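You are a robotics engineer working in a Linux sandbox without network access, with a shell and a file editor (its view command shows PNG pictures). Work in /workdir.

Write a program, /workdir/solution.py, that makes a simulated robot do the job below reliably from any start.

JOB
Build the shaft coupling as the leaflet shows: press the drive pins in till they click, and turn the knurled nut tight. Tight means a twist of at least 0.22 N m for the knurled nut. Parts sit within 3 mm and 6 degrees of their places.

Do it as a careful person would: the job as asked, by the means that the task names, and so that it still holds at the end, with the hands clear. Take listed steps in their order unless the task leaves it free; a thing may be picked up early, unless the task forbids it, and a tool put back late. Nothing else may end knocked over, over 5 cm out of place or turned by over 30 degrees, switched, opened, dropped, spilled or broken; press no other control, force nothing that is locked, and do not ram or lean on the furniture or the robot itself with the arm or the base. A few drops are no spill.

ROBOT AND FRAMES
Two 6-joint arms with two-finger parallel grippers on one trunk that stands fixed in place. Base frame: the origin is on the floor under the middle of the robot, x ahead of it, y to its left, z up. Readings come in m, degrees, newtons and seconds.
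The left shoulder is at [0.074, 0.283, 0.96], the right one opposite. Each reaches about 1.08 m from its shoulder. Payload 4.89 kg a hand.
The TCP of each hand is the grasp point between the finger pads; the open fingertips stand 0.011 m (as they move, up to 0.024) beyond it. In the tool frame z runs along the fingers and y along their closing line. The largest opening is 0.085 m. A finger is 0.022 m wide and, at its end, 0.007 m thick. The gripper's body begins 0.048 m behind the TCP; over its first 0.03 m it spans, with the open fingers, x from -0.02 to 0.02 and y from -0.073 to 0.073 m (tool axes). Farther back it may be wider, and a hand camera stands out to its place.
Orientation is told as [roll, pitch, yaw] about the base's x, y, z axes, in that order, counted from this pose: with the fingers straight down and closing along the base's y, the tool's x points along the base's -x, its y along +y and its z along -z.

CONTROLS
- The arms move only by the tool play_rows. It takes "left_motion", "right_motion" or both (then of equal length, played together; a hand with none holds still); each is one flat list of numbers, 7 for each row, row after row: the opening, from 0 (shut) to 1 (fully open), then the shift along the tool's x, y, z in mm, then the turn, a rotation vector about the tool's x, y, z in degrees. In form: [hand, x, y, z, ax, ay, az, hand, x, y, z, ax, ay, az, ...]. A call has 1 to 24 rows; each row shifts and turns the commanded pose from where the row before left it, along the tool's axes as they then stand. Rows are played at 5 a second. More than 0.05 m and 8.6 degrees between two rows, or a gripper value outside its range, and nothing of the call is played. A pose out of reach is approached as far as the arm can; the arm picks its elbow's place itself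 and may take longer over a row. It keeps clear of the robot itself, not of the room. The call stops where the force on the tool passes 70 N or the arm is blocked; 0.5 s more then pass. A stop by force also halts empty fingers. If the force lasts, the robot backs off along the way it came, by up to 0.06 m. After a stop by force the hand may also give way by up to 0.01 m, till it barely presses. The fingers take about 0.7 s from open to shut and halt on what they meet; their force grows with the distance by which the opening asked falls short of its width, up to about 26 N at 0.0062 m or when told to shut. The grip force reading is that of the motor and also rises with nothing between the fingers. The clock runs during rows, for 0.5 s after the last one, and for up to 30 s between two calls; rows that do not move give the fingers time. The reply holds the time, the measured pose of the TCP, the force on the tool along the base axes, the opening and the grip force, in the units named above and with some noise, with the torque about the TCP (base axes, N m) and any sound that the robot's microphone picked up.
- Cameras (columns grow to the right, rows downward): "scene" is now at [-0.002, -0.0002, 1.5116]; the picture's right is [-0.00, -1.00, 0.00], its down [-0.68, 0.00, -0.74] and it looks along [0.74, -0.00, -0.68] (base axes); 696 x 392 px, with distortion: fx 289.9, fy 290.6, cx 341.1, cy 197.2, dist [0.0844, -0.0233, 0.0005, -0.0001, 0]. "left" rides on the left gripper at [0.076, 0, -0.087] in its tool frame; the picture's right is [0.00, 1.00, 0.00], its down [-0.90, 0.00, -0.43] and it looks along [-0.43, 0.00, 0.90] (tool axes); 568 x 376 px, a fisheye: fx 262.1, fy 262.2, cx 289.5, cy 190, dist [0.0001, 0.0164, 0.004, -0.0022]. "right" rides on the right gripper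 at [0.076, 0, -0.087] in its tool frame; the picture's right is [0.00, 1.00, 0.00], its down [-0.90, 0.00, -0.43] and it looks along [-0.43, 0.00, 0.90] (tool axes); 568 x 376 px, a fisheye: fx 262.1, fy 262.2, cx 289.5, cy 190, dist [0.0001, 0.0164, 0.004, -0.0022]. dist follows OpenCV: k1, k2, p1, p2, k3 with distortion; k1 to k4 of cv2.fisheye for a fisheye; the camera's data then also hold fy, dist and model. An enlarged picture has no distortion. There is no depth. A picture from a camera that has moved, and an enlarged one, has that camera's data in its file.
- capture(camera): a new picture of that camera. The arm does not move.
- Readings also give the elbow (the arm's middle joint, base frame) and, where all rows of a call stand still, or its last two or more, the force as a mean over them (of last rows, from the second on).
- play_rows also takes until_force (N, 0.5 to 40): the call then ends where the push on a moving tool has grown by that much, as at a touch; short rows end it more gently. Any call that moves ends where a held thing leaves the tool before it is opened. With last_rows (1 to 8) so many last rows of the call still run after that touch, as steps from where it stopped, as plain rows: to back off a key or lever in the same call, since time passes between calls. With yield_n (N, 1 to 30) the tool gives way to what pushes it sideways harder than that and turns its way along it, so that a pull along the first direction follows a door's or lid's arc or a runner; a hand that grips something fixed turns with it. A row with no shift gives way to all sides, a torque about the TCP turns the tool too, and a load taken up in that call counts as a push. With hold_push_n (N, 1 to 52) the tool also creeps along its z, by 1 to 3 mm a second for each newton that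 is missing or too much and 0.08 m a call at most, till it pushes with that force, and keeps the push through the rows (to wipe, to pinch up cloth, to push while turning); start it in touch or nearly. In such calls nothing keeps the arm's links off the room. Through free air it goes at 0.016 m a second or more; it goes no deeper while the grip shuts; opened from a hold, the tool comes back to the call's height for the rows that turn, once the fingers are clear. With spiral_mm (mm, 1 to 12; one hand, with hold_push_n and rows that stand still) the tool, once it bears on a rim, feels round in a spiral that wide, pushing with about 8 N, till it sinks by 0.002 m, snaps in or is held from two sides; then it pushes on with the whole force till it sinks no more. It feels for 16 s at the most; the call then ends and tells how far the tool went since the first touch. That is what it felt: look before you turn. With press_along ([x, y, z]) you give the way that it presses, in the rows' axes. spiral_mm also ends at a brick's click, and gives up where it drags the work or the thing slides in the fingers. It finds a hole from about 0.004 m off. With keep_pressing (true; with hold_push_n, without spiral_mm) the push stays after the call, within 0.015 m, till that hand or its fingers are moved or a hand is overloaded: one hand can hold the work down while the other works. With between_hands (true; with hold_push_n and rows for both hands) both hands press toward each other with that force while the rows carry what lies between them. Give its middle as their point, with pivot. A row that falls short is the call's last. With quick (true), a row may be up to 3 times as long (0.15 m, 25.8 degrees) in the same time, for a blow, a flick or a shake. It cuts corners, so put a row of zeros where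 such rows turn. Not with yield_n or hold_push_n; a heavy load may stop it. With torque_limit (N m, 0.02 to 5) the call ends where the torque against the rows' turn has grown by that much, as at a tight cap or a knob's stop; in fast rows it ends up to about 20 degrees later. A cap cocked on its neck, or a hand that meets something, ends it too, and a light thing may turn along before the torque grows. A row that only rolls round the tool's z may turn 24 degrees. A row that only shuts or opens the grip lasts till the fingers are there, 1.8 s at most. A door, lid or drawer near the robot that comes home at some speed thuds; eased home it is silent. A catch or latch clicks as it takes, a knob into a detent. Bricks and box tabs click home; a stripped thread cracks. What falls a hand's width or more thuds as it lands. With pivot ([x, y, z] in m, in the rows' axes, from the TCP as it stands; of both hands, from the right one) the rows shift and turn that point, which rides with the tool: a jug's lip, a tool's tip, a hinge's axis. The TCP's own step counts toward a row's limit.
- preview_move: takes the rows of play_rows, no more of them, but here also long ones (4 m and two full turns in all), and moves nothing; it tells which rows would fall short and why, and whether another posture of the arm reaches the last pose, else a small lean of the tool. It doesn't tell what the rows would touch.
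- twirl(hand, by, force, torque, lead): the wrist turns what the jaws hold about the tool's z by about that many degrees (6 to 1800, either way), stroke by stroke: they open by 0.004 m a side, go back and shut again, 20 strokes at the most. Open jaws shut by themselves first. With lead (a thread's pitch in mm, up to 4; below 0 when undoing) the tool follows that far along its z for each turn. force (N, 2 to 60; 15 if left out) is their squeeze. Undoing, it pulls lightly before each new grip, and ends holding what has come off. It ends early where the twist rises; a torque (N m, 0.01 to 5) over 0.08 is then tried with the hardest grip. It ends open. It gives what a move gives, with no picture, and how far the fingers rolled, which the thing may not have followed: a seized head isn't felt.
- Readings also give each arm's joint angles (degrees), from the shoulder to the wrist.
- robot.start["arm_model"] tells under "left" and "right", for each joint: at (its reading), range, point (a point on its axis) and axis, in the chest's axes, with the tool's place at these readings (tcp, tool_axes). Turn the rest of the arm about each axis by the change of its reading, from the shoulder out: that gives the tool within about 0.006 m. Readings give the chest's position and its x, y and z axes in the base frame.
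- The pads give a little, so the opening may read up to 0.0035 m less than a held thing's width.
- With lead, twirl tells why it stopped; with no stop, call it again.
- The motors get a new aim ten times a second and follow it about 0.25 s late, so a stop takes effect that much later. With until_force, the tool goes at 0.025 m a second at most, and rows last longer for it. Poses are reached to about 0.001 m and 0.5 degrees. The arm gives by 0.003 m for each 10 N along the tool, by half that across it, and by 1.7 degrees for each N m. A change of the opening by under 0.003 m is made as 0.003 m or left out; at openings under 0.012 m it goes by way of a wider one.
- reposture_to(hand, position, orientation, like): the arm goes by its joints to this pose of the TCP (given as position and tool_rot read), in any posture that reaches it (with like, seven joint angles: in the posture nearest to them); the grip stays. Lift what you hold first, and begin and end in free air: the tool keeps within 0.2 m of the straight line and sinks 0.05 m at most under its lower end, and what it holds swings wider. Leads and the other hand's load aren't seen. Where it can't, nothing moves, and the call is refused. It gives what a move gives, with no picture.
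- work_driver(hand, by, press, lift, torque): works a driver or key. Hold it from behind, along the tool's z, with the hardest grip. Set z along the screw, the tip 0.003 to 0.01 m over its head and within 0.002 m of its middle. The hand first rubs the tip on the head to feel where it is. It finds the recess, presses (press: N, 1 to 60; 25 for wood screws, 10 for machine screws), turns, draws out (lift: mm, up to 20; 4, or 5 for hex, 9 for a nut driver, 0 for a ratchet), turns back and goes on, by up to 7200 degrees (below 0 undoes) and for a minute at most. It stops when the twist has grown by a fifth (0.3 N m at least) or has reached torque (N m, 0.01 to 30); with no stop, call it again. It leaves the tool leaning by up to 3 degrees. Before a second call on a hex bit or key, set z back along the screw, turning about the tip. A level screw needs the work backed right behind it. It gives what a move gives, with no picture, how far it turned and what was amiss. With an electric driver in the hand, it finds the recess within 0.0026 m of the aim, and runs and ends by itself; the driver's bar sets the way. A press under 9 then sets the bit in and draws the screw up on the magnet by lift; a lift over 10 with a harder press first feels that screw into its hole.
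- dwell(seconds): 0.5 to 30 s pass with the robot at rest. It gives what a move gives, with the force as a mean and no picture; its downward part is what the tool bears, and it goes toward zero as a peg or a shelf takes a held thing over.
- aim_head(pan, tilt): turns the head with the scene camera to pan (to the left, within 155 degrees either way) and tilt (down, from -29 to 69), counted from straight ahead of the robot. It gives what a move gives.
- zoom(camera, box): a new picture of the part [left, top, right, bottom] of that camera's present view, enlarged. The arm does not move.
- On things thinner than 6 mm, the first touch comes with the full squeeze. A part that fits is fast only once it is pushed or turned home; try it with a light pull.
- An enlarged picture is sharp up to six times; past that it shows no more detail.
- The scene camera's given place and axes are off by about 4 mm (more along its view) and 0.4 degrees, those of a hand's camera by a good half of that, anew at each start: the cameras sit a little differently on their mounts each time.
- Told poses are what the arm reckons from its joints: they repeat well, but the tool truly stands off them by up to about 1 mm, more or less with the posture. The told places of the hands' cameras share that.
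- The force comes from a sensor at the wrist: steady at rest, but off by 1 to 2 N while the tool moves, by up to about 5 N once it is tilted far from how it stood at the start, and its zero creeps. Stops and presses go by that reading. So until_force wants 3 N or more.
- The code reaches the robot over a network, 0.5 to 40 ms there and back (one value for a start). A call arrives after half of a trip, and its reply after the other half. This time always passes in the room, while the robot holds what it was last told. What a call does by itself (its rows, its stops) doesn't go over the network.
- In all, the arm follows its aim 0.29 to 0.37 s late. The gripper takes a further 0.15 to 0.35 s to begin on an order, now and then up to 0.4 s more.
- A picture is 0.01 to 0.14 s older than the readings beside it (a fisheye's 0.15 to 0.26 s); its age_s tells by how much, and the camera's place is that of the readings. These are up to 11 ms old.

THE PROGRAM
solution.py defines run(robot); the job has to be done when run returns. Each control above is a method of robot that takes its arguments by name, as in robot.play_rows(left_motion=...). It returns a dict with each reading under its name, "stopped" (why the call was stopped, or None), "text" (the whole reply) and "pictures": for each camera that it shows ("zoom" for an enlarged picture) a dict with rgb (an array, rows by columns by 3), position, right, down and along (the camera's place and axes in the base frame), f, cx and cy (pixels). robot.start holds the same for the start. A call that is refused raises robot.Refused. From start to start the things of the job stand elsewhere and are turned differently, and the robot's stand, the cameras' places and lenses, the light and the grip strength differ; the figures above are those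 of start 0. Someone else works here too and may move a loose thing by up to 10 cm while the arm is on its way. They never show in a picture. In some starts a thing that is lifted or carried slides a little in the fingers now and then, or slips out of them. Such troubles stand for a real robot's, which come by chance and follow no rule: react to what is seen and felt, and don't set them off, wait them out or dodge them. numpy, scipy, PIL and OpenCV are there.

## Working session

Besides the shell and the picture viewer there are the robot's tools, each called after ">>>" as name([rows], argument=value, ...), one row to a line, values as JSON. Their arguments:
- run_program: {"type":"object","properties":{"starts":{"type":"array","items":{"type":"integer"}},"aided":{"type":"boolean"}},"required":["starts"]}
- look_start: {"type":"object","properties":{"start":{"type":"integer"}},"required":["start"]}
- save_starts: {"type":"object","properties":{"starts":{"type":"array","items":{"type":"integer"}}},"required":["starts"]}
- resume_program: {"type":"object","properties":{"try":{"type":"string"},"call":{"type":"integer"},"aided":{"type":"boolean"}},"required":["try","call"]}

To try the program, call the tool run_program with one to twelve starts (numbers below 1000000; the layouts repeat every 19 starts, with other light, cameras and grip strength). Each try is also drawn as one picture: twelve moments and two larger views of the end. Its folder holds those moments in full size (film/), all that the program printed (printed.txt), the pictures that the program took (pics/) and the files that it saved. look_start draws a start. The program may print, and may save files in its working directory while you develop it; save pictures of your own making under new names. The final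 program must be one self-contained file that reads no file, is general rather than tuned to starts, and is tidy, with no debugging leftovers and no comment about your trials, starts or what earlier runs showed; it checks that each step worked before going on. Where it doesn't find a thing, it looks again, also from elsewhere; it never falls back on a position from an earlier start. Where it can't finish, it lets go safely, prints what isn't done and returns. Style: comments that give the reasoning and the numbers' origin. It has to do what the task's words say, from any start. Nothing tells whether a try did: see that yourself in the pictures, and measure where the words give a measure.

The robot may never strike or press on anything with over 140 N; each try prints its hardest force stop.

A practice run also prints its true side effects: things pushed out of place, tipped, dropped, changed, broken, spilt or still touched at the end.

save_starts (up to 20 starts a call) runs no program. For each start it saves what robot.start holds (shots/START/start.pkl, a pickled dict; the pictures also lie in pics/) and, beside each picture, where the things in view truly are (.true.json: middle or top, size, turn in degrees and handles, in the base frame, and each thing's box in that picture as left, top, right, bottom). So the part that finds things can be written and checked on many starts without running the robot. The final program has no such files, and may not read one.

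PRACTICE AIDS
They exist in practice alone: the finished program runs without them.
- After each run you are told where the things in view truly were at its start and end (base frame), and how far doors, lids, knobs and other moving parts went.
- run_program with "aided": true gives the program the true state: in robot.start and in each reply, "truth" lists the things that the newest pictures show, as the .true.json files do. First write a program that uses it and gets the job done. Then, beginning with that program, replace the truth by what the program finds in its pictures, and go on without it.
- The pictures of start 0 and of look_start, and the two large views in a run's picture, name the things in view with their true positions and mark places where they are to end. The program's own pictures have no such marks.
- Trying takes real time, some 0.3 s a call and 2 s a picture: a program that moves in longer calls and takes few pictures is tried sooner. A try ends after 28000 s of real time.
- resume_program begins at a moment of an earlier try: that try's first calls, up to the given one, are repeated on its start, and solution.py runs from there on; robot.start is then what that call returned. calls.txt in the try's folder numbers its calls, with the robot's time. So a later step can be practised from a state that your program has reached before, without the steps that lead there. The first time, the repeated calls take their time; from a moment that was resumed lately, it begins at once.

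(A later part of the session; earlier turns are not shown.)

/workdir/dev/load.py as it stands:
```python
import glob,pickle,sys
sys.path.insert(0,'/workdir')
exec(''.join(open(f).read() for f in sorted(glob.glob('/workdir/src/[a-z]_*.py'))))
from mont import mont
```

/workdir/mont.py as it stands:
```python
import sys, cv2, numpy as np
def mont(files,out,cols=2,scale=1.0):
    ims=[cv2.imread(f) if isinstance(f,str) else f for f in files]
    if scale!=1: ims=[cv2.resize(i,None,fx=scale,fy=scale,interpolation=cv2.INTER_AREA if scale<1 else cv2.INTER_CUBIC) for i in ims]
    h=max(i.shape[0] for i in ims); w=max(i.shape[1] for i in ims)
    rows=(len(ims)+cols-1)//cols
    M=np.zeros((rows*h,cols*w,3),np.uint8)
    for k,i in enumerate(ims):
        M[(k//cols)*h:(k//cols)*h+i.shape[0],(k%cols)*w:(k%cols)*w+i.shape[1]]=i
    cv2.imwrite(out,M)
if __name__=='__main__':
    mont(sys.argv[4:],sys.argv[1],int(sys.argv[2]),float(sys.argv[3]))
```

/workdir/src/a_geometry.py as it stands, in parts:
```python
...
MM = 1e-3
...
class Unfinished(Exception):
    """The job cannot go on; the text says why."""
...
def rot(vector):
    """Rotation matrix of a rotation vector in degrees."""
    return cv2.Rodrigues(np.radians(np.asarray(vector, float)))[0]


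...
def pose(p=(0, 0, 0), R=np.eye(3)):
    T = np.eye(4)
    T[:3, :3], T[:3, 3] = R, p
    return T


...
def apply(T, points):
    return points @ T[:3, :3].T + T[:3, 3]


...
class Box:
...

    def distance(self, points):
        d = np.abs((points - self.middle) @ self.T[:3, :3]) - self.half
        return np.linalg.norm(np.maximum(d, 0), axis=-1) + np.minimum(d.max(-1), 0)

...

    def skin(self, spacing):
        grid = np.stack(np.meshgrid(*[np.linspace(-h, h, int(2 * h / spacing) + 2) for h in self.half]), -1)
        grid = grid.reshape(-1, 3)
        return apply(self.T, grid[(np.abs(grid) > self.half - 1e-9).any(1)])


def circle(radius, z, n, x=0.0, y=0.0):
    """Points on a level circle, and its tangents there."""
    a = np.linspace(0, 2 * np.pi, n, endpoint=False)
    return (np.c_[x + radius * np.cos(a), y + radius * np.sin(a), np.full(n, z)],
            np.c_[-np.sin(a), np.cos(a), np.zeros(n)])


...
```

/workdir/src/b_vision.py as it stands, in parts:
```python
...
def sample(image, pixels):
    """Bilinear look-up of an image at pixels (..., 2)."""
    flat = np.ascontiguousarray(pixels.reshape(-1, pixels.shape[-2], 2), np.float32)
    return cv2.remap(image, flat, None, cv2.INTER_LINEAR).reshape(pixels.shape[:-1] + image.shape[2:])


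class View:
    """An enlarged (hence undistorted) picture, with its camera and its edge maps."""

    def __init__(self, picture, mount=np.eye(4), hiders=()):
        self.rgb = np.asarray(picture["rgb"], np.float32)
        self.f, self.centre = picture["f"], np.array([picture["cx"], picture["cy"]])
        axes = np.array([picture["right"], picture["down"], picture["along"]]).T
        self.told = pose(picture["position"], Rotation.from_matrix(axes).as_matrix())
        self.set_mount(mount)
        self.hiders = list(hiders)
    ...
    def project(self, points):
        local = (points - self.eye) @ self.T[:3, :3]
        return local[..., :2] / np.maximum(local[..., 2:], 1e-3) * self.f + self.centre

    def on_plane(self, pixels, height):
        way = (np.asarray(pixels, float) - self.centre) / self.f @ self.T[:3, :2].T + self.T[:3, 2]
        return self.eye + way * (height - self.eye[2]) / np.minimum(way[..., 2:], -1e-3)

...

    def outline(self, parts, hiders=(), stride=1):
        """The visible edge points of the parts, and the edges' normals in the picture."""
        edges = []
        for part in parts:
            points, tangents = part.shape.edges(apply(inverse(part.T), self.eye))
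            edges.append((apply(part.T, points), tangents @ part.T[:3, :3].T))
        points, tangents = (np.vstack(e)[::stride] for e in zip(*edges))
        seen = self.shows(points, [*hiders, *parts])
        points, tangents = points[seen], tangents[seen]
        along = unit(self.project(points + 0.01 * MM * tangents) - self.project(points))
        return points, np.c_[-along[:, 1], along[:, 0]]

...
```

View /workdir/tmp/ov.png

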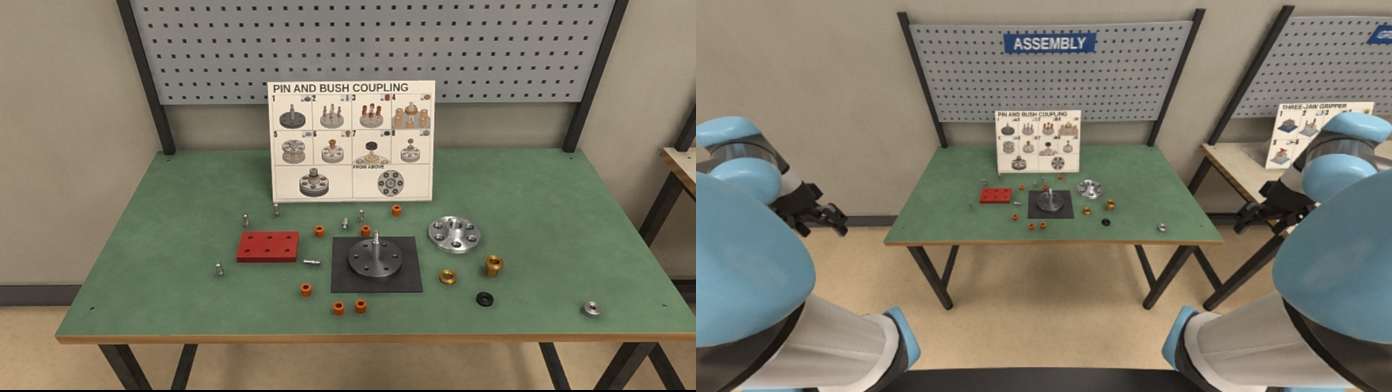

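View /workdir/tmp/tiles.png

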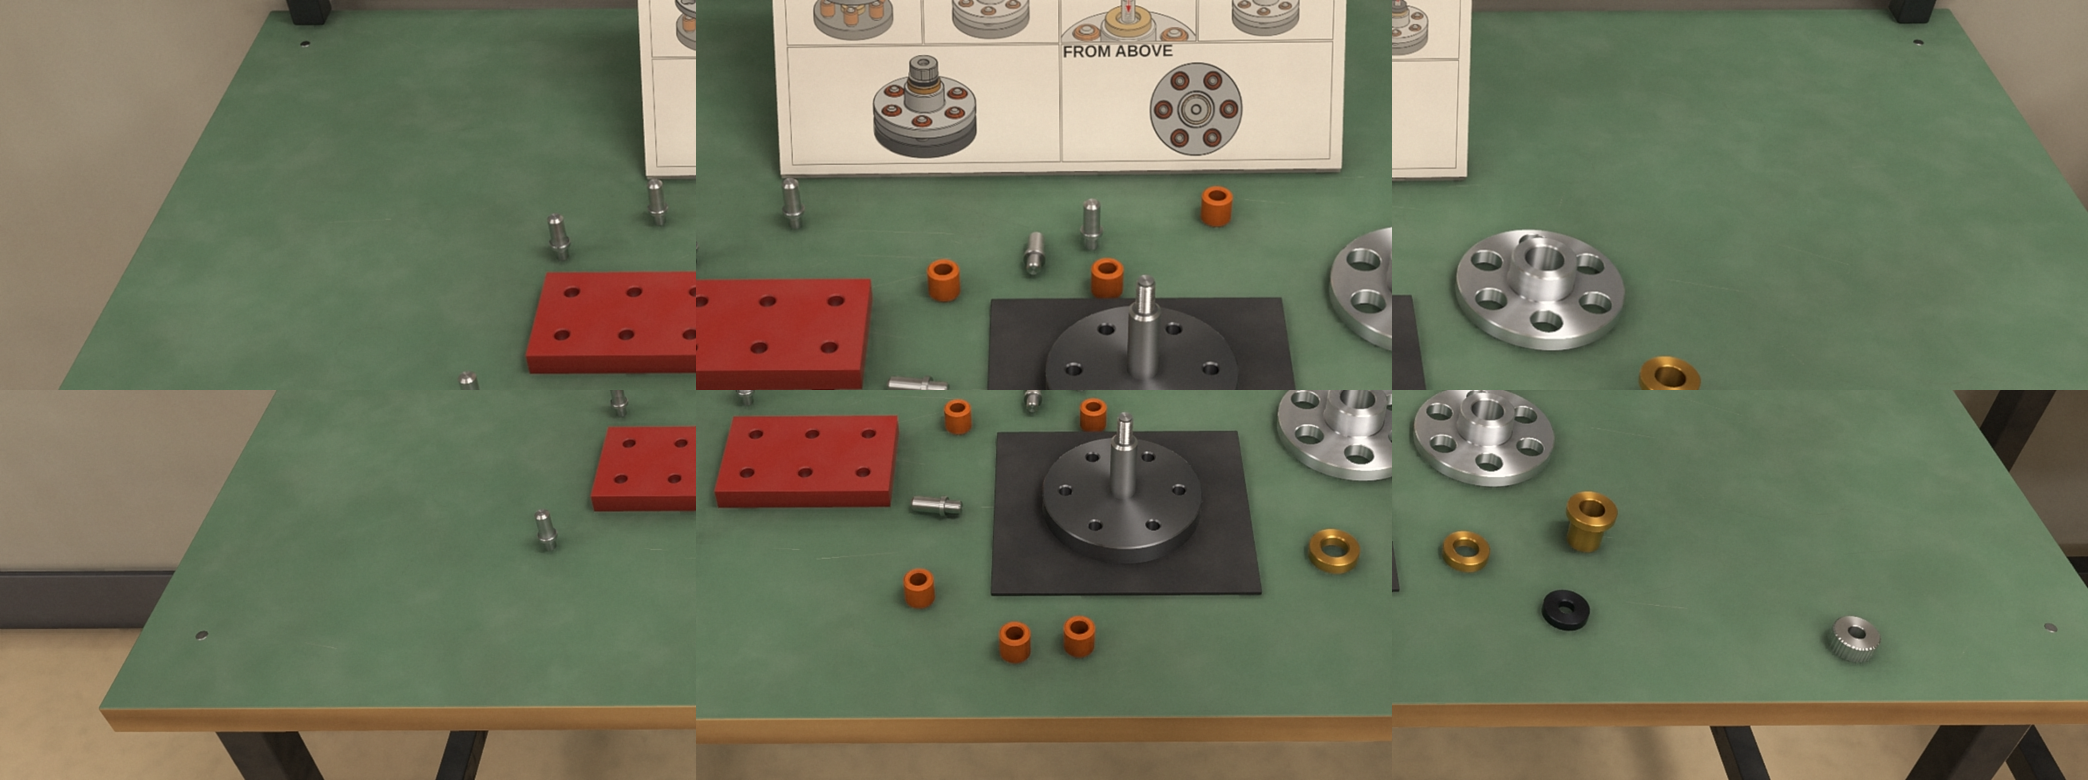

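```bash
cd /workdir && cat > dev/t_label.py <<'E'
exec(open('dev/load.py').read())
def stitch(tiles,f=1300):
    # same eye and axes
    lo=np.min([-np.array([t['cx'],t['cy']])/t['f'] for t in tiles],0); hi=np.max([(np.array(t['rgb'].shape[1::-1])-1-[t['cx'],t['cy']])/t['f'] for t in tiles],0)
    size=((hi-lo)*f).astype(int); out=np.zeros((size[1],size[0],3),np.uint8); c=-lo*f
    for t in sorted(tiles,key=lambda t:t['f']):
        s=f/t['f']; M=np.array([[s,0,c[0]-s*t['cx']],[0,s,c[1]-s*t['cy']]])
        cv2.warpAffine(np.ascontiguousarray(t['rgb']),M,tuple(size),out,cv2.INTER_LINEAR,cv2.BORDER_TRANSPARENT)
    return dict(tiles[0],rgb=out,f=f,cx=c[0],cy=c[1])
for n in (1,3,5,6,10,12,13,15,17,18):
    D=pickle.load(open(f'runs/009_start{n}/survey.pkl','rb'))
    P=stitch(D['tiles']); v=View(P)
    im=cv2.GaussianBlur(v.rgb,(0,0),1.0)+6; L=np.log(im); c=np.dstack([L[...,0]-L[...,1],L[...,2]-L[...,1],L[...,1]])
    g=np.array([[x,y,.74] for x in np.arange(.6,1.0,.01) for y in np.arange(-.5,.5,.01)])
    t=np.median(sample(c,v.project(g)),0); c-=t
    # leaflet & mat colours
    bright=(c[...,2]>.45); dark=(c[...,2]<-.55)&(c[...,2]>-1.1)
    def big(m):
        k,l,s,_=cv2.connectedComponentsWithStats(m.astype(np.uint8)); return l==1+s[1:,4].argmax()
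    roi=np.zeros(c.shape[:2],np.uint8); cv2.fillConvexPoly(roi,v.project(np.array([[.58,-.5,.74],[.58,.5,.74],[1.2,.5,.74],[1.2,-.5,.74]])).astype(np.int32),1)
    print(n,P['rgb'].shape,t.round(2),'card',np.median(c[big(bright&(roi>0))],0).round(2),'mat',np.median(c[big(dark&(roi>0))],0).round(2))
    if n==18: cv2.imwrite('tmp/st.png',P['rgb'][...,::-1])
E
python3 dev/t_label.py
```

```text
1 (1069, 1910, 3) [-0.24 -0.13  5.02] card [0.23 0.13 0.52] mat [ 0.2   0.18 -0.75]
3 (1066, 1906, 3) [-0.17 -0.24  4.8 ] card [0.24 0.14 0.58] mat [ 0.22  0.19 -0.68]
5 (1067, 1907, 3) [-0.19 -0.2   4.77] card [0.24 0.13 0.57] mat [ 0.22  0.19 -0.68]
6 (1065, 1903, 3) [-0.25 -0.13  4.67] card [0.23 0.14 0.76] mat [ 0.2   0.2  -0.67]
10 (1066, 1904, 3) [-0.24 -0.21  5.  ] card [0.24 0.15 0.51] mat [ 0.21  0.2  -0.68]
12 (1067, 1906, 3) [-0.16 -0.2   4.82] card [0.25 0.13 0.57] mat [ 0.22  0.19 -0.69]
13 (1065, 1904, 3) [-0.19 -0.21  4.8 ] card [0.24 0.14 0.58] mat [ 0.22  0.19 -0.68]
15 (1066, 1904, 3) [-0.24 -0.18  4.92] card [0.24 0.14 0.55] mat [ 0.21  0.2  -0.67]
17 (1067, 1906, 3) [-0.24 -0.19  4.94] card [0.24 0.14 0.53] mat [ 0.21  0.2  -0.7 ]
18 (1065, 1903, 3) [-0.21 -0.2   4.84] card [0.24 0.13 0.59] mat [ 0.21  0.19 -0.68]
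```

View /workdir/tmp/st.png

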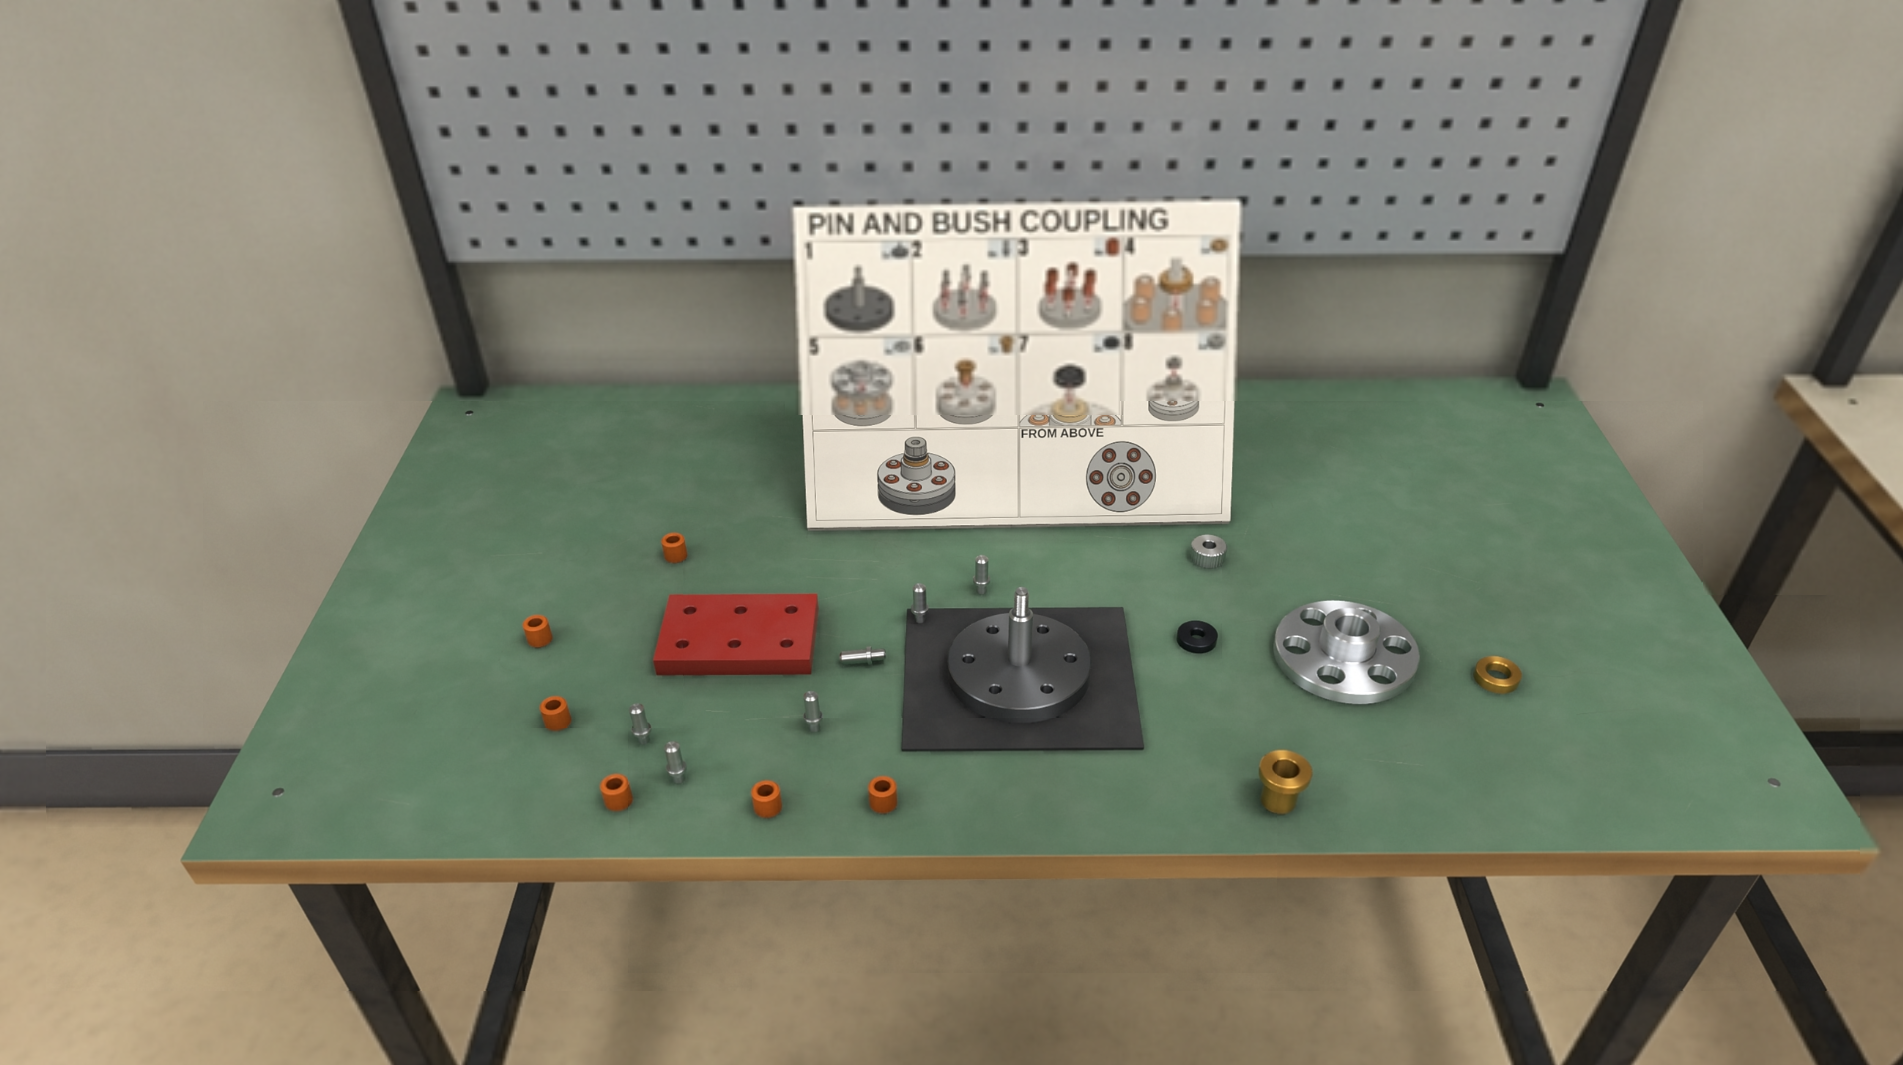

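```bash
cd /workdir && cat > dev/t_reg.py <<'E'
exec(open('dev/load.py').read())
for n in (3,10,18):
    D=pickle.load(open(f'runs/009_start{n}/survey.pkl','rb')); o=D['tiles'][0]
    for t in D['tiles'][1:]:
        s=t['f']/o['f']; M=np.array([[s,0,t['cx']-s*o['cx']],[0,s,t['cy']-s*o['cy']]])
        a=cv2.warpAffine(o['rgb'].astype(np.float32).mean(2),M,t['rgb'].shape[1::-1],flags=cv2.INTER_CUBIC); b=cv2.GaussianBlur(t['rgb'].astype(np.float32).mean(2),(0,0),2)
        w=np.eye(2,3,dtype=np.float32); cv2.findTransformECC(a,b,w,cv2.MOTION_TRANSLATION)
        print(n,round(s,2),w[:,2].round(2),end=' | ')
    print()
E
python3 dev/t_reg.py
```

```text
3 2.7 [0.41 0.11] | 3 2.93 [0.63 0.14] | 3 2.71 [0.66 0.09] | 3 3.24 [0.63 0.45] | 3 3.54 [ 1.21 -0.03] | 3 3.24 [ 1.63 -0.01] | 
10 2.71 [ 0.48 -0.14] | 10 2.93 [ 0.84 -0.06] | 10 2.71 [ 0.94 -0.21] | 10 3.25 [0.91 0.04] | 10 3.52 [ 1.32 -0.33] | 10 3.25 [1.1  0.28] | 
18 2.7 [ 0.39 -0.18] | 18 2.94 [ 0.57 -0.05] | 18 2.7 [ 0.7 -0.3] | 18 3.27 [ 0.57 -0.06] | 18 3.54 [ 1.02 -0.4 ] | 18 3.27 [0.71 0.22] | 
```

```bash
cd /workdir && python3 - <<'E'
import re
p='src/b_vision.py'; s=open(p).read()
s=s.replace('''class View:
    """An enlarged''','''def stitch(tiles, f):
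    """Joins enlarged pictures of one camera at rest into one of focal length f."""
    corners = np.vstack([(np.array([(0, 0), t["rgb"].shape[1::-1]]) - [t["cx"], t["cy"]]) / t["f"] for t in tiles])
    centre, size = -corners.min(0) * f, (np.ptp(corners, axis=0) * f).astype(int)
    rgb = np.zeros((size[1], size[0], 3), np.uint8)
    for t in sorted(tiles, key=lambda t: t["f"]):
        scale = f / t["f"]
        M = np.c_[scale * np.eye(2), centre - scale * np.array([t["cx"], t["cy"]])]
        cv2.warpAffine(np.ascontiguousarray(t["rgb"], np.uint8), M, rgb.shape[1::-1], rgb, cv2.INTER_LINEAR,
                       cv2.BORDER_TRANSPARENT)
    return dict(tiles[0], rgb=rgb, f=f, cx=centre[0], cy=centre[1])


def morph(mask, operation, pixels):
    size = 2 * int(round(pixels / 2)) + 1
    return cv2.morphologyEx(mask.astype(np.uint8), operation, np.ones((size, size), np.uint8)) > 0


def largest_patch(mask):
    """The pixels (column, row) of the largest connected patch of a mask."""
    count, labels, stats, _ = cv2.connectedComponentsWithStats(mask.astype(np.uint8))
    if count < 2:
        return np.zeros((0, 2), int)
    return np.argwhere(labels == 1 + stats[1:, cv2.CC_STAT_AREA].argmax())[:, ::-1]


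def hull(points):
    return cv2.convexHull(np.ascontiguousarray(points[:, :2], np.float32))[:, 0]


class View:
    """An enlarged''')
s=s.replace('''    def outline(self, parts''','''    def cover(self, things, grow=0.0):
        """The mask of what the things, grown by so much, cover in the picture."""
        mask = np.zeros(self.rgb.shape[:2], np.uint8)
        for thing in things:
            for points in thing.hulls(grow):
                cv2.fillConvexPoly(mask, np.int32(hull(np.clip(self.project(points), -2e4, 2e4)).round()), 1)
        return mask > 0

    def outline(self, parts''')
open(p,'w').write(s)
p='src/a_geometry.py'; s=open(p).read()
s=s.replace('''    def skin(self, spacing):
        grid''','''    def hulls(self, grow=0.0):
        return [apply(self.T, np.array(list(itertools.product((-1, 1), repeat=3))) * (self.half + grow))]

    def skin(self, spacing):
        grid''')
s=s.replace('''    def distance(self, points):
        local = (points - self.foot)''','''    def hulls(self, grow=0.0):
        return [apply(self.T, np.vstack([circle(r + grow, z, 24)[0] for z in (z0 - grow, z1 + grow)]))
                for z0, z1, r in self.shape.drums]

    def distance(self, points):
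        local = (points - self.foot)''')
open(p,'w').write(s)
E
cat > src/c_bench.py <<'E'


# ---------------------------------------------------------------- the bench

USUAL_BENCH = 0.74  # a work bench's usual height; only a first guess, the hands' cameras measure it
MAT = 4 * MM  # the thickness of the mat under the base
RACK = 20 * MM  # the height of the red rack
NEEDED = {"drive pin": 6, "rubber bush": 6, "spacer ring": 1, "hub flange": 1, "collared bush": 1,
          "thick washer": 1, "knurled nut": 1}  # in the leaflet's order
# Hues as (log red/green, log blue/green) less those of the bench top, which cancels the light's
# and the camera's cast; and the parts that come in each, largest first.
HUES = {"bench": (0, 0), "grey": (0.19, 0.17), "brass": (0.46, -0.53), "rubber": (0.88, -0.66), "red": (1.2, 0.08)}
KINDS = {"grey": ("hub flange", "knurled nut", "thick washer", "drive pin"),
         "brass": ("collared bush", "spacer ring"), "rubber": ("rubber bush",)}
HUE_OF = {kind: hue for hue, kinds in KINDS.items() for kind in kinds}
# The angles off upright at which a part can rest. A pin or a collared bush lies on its collar and
# one end; the plain rings are the same either way up.
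LEANS = {"drive pin": (0, 95.1, 180), "collared bush": (0, 78.5, 180), "hub flange": (0,),
         "rubber bush": (0, 90), "spacer ring": (0, 90), "thick washer": (0, 90), "knurled nut": (0, 90)}


def plumb_box(outline, low, high):
    """The smallest upright box round a level outline."""
    (x, y), size, angle = cv2.minAreaRect(np.float32(outline / MM))
    return Box(pose([x * MM, y * MM, (low + high) / 2], rot(Z * angle)), [*np.array(size) * MM / 2, (high - low) / 2])


class Colours:
    """A picture's hue masks and its brightness, both judged against the bench top."""

    def __init__(self, view, bench_top):
        log = np.log(cv2.GaussianBlur(view.rgb, (0, 0), 1.0) + 6)
        colour = np.dstack([log[..., 0] - log[..., 1], log[..., 2] - log[..., 1], log[..., 1]])
        colour -= np.median(colour[bench_top][::7], axis=0)
        nearest = np.argmin([(colour[..., 0] - r) ** 2 + (colour[..., 1] - b) ** 2 for r, b in HUES.values()], 0)
        self.hue = {name: nearest == k for k, name in enumerate(HUES)}
        self.brightness = colour[..., 2]


class Bench:
    """What is known of the bench: its furniture, the coupling so far, and the loose parts."""

    def __init__(self, view):
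        self.height = USUAL_BENCH
        self.fitted, self.loose, self.strange = [], [], []
        self.map_furniture(view)
        score, self.base = max((self.find_base(view, yaw) for yaw in range(0, 60, 10)), key=lambda found: found[0])
        if score < 0.35:
            raise Unfinished("the base flange is not to be seen")

    def map_furniture(self, view):
        """Outlines the top, the mat, the rack and the leaflet in a picture of the whole bench."""
        within_reach = view.cover([Box(pose([0.8, 0, self.height]), [0.22, 0.5, 0])])
        colours = Colours(view, within_reach)
        self.top = hull(view.on_plane(hull(largest_patch(morph(colours.hue["bench"], cv2.MORPH_OPEN, 15))),
                                      self.height))
        on_top = view.cover([self])

        def footprint(mask, height):
            # A block's footprint lies under its picture both at its foot's level and at its top's.
            patch = largest_patch(morph(morph(mask & on_top, cv2.MORPH_CLOSE, 5), cv2.MORPH_OPEN, 41))
            if not len(patch):
                return []
            low, high = (hull(view.on_plane(hull(patch), self.height + h) / MM) for h in (0, height))
            return [plumb_box(cv2.intersectConvexConvex(low, high)[1][:, 0] * MM, self.height, self.height + height)]

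        dark = morph(colours.hue["grey"] & (colours.brightness < -0.4), cv2.MORPH_CLOSE, 9)
        self.mats, self.racks = footprint(dark, MAT), footprint(colours.hue["red"], RACK)
        if not self.mats:
            raise Unfinished("the mat with the base flange is not to be seen")
        self.leaflets = self.find_leaflet(view, colours)

    def find_leaflet(self, view, colours):
        """The bright card stands on its lower edge; its upper edge gives its height and lean."""
        card = morph(morph(colours.brightness > 0.33, cv2.MORPH_CLOSE, 13), cv2.MORPH_OPEN, 101)
        patch = largest_patch(card & view.cover([self, Box(pose([1.1, 0, self.height + 0.2]), [0.1, 0.6, 0.2])]))
        if not len(patch):
            return []
        near = morph(view.cover([Flat(patch, view, self.height)]), cv2.MORPH_DILATE, 1)
        return []

E
echo
```

```text
(no output)
```

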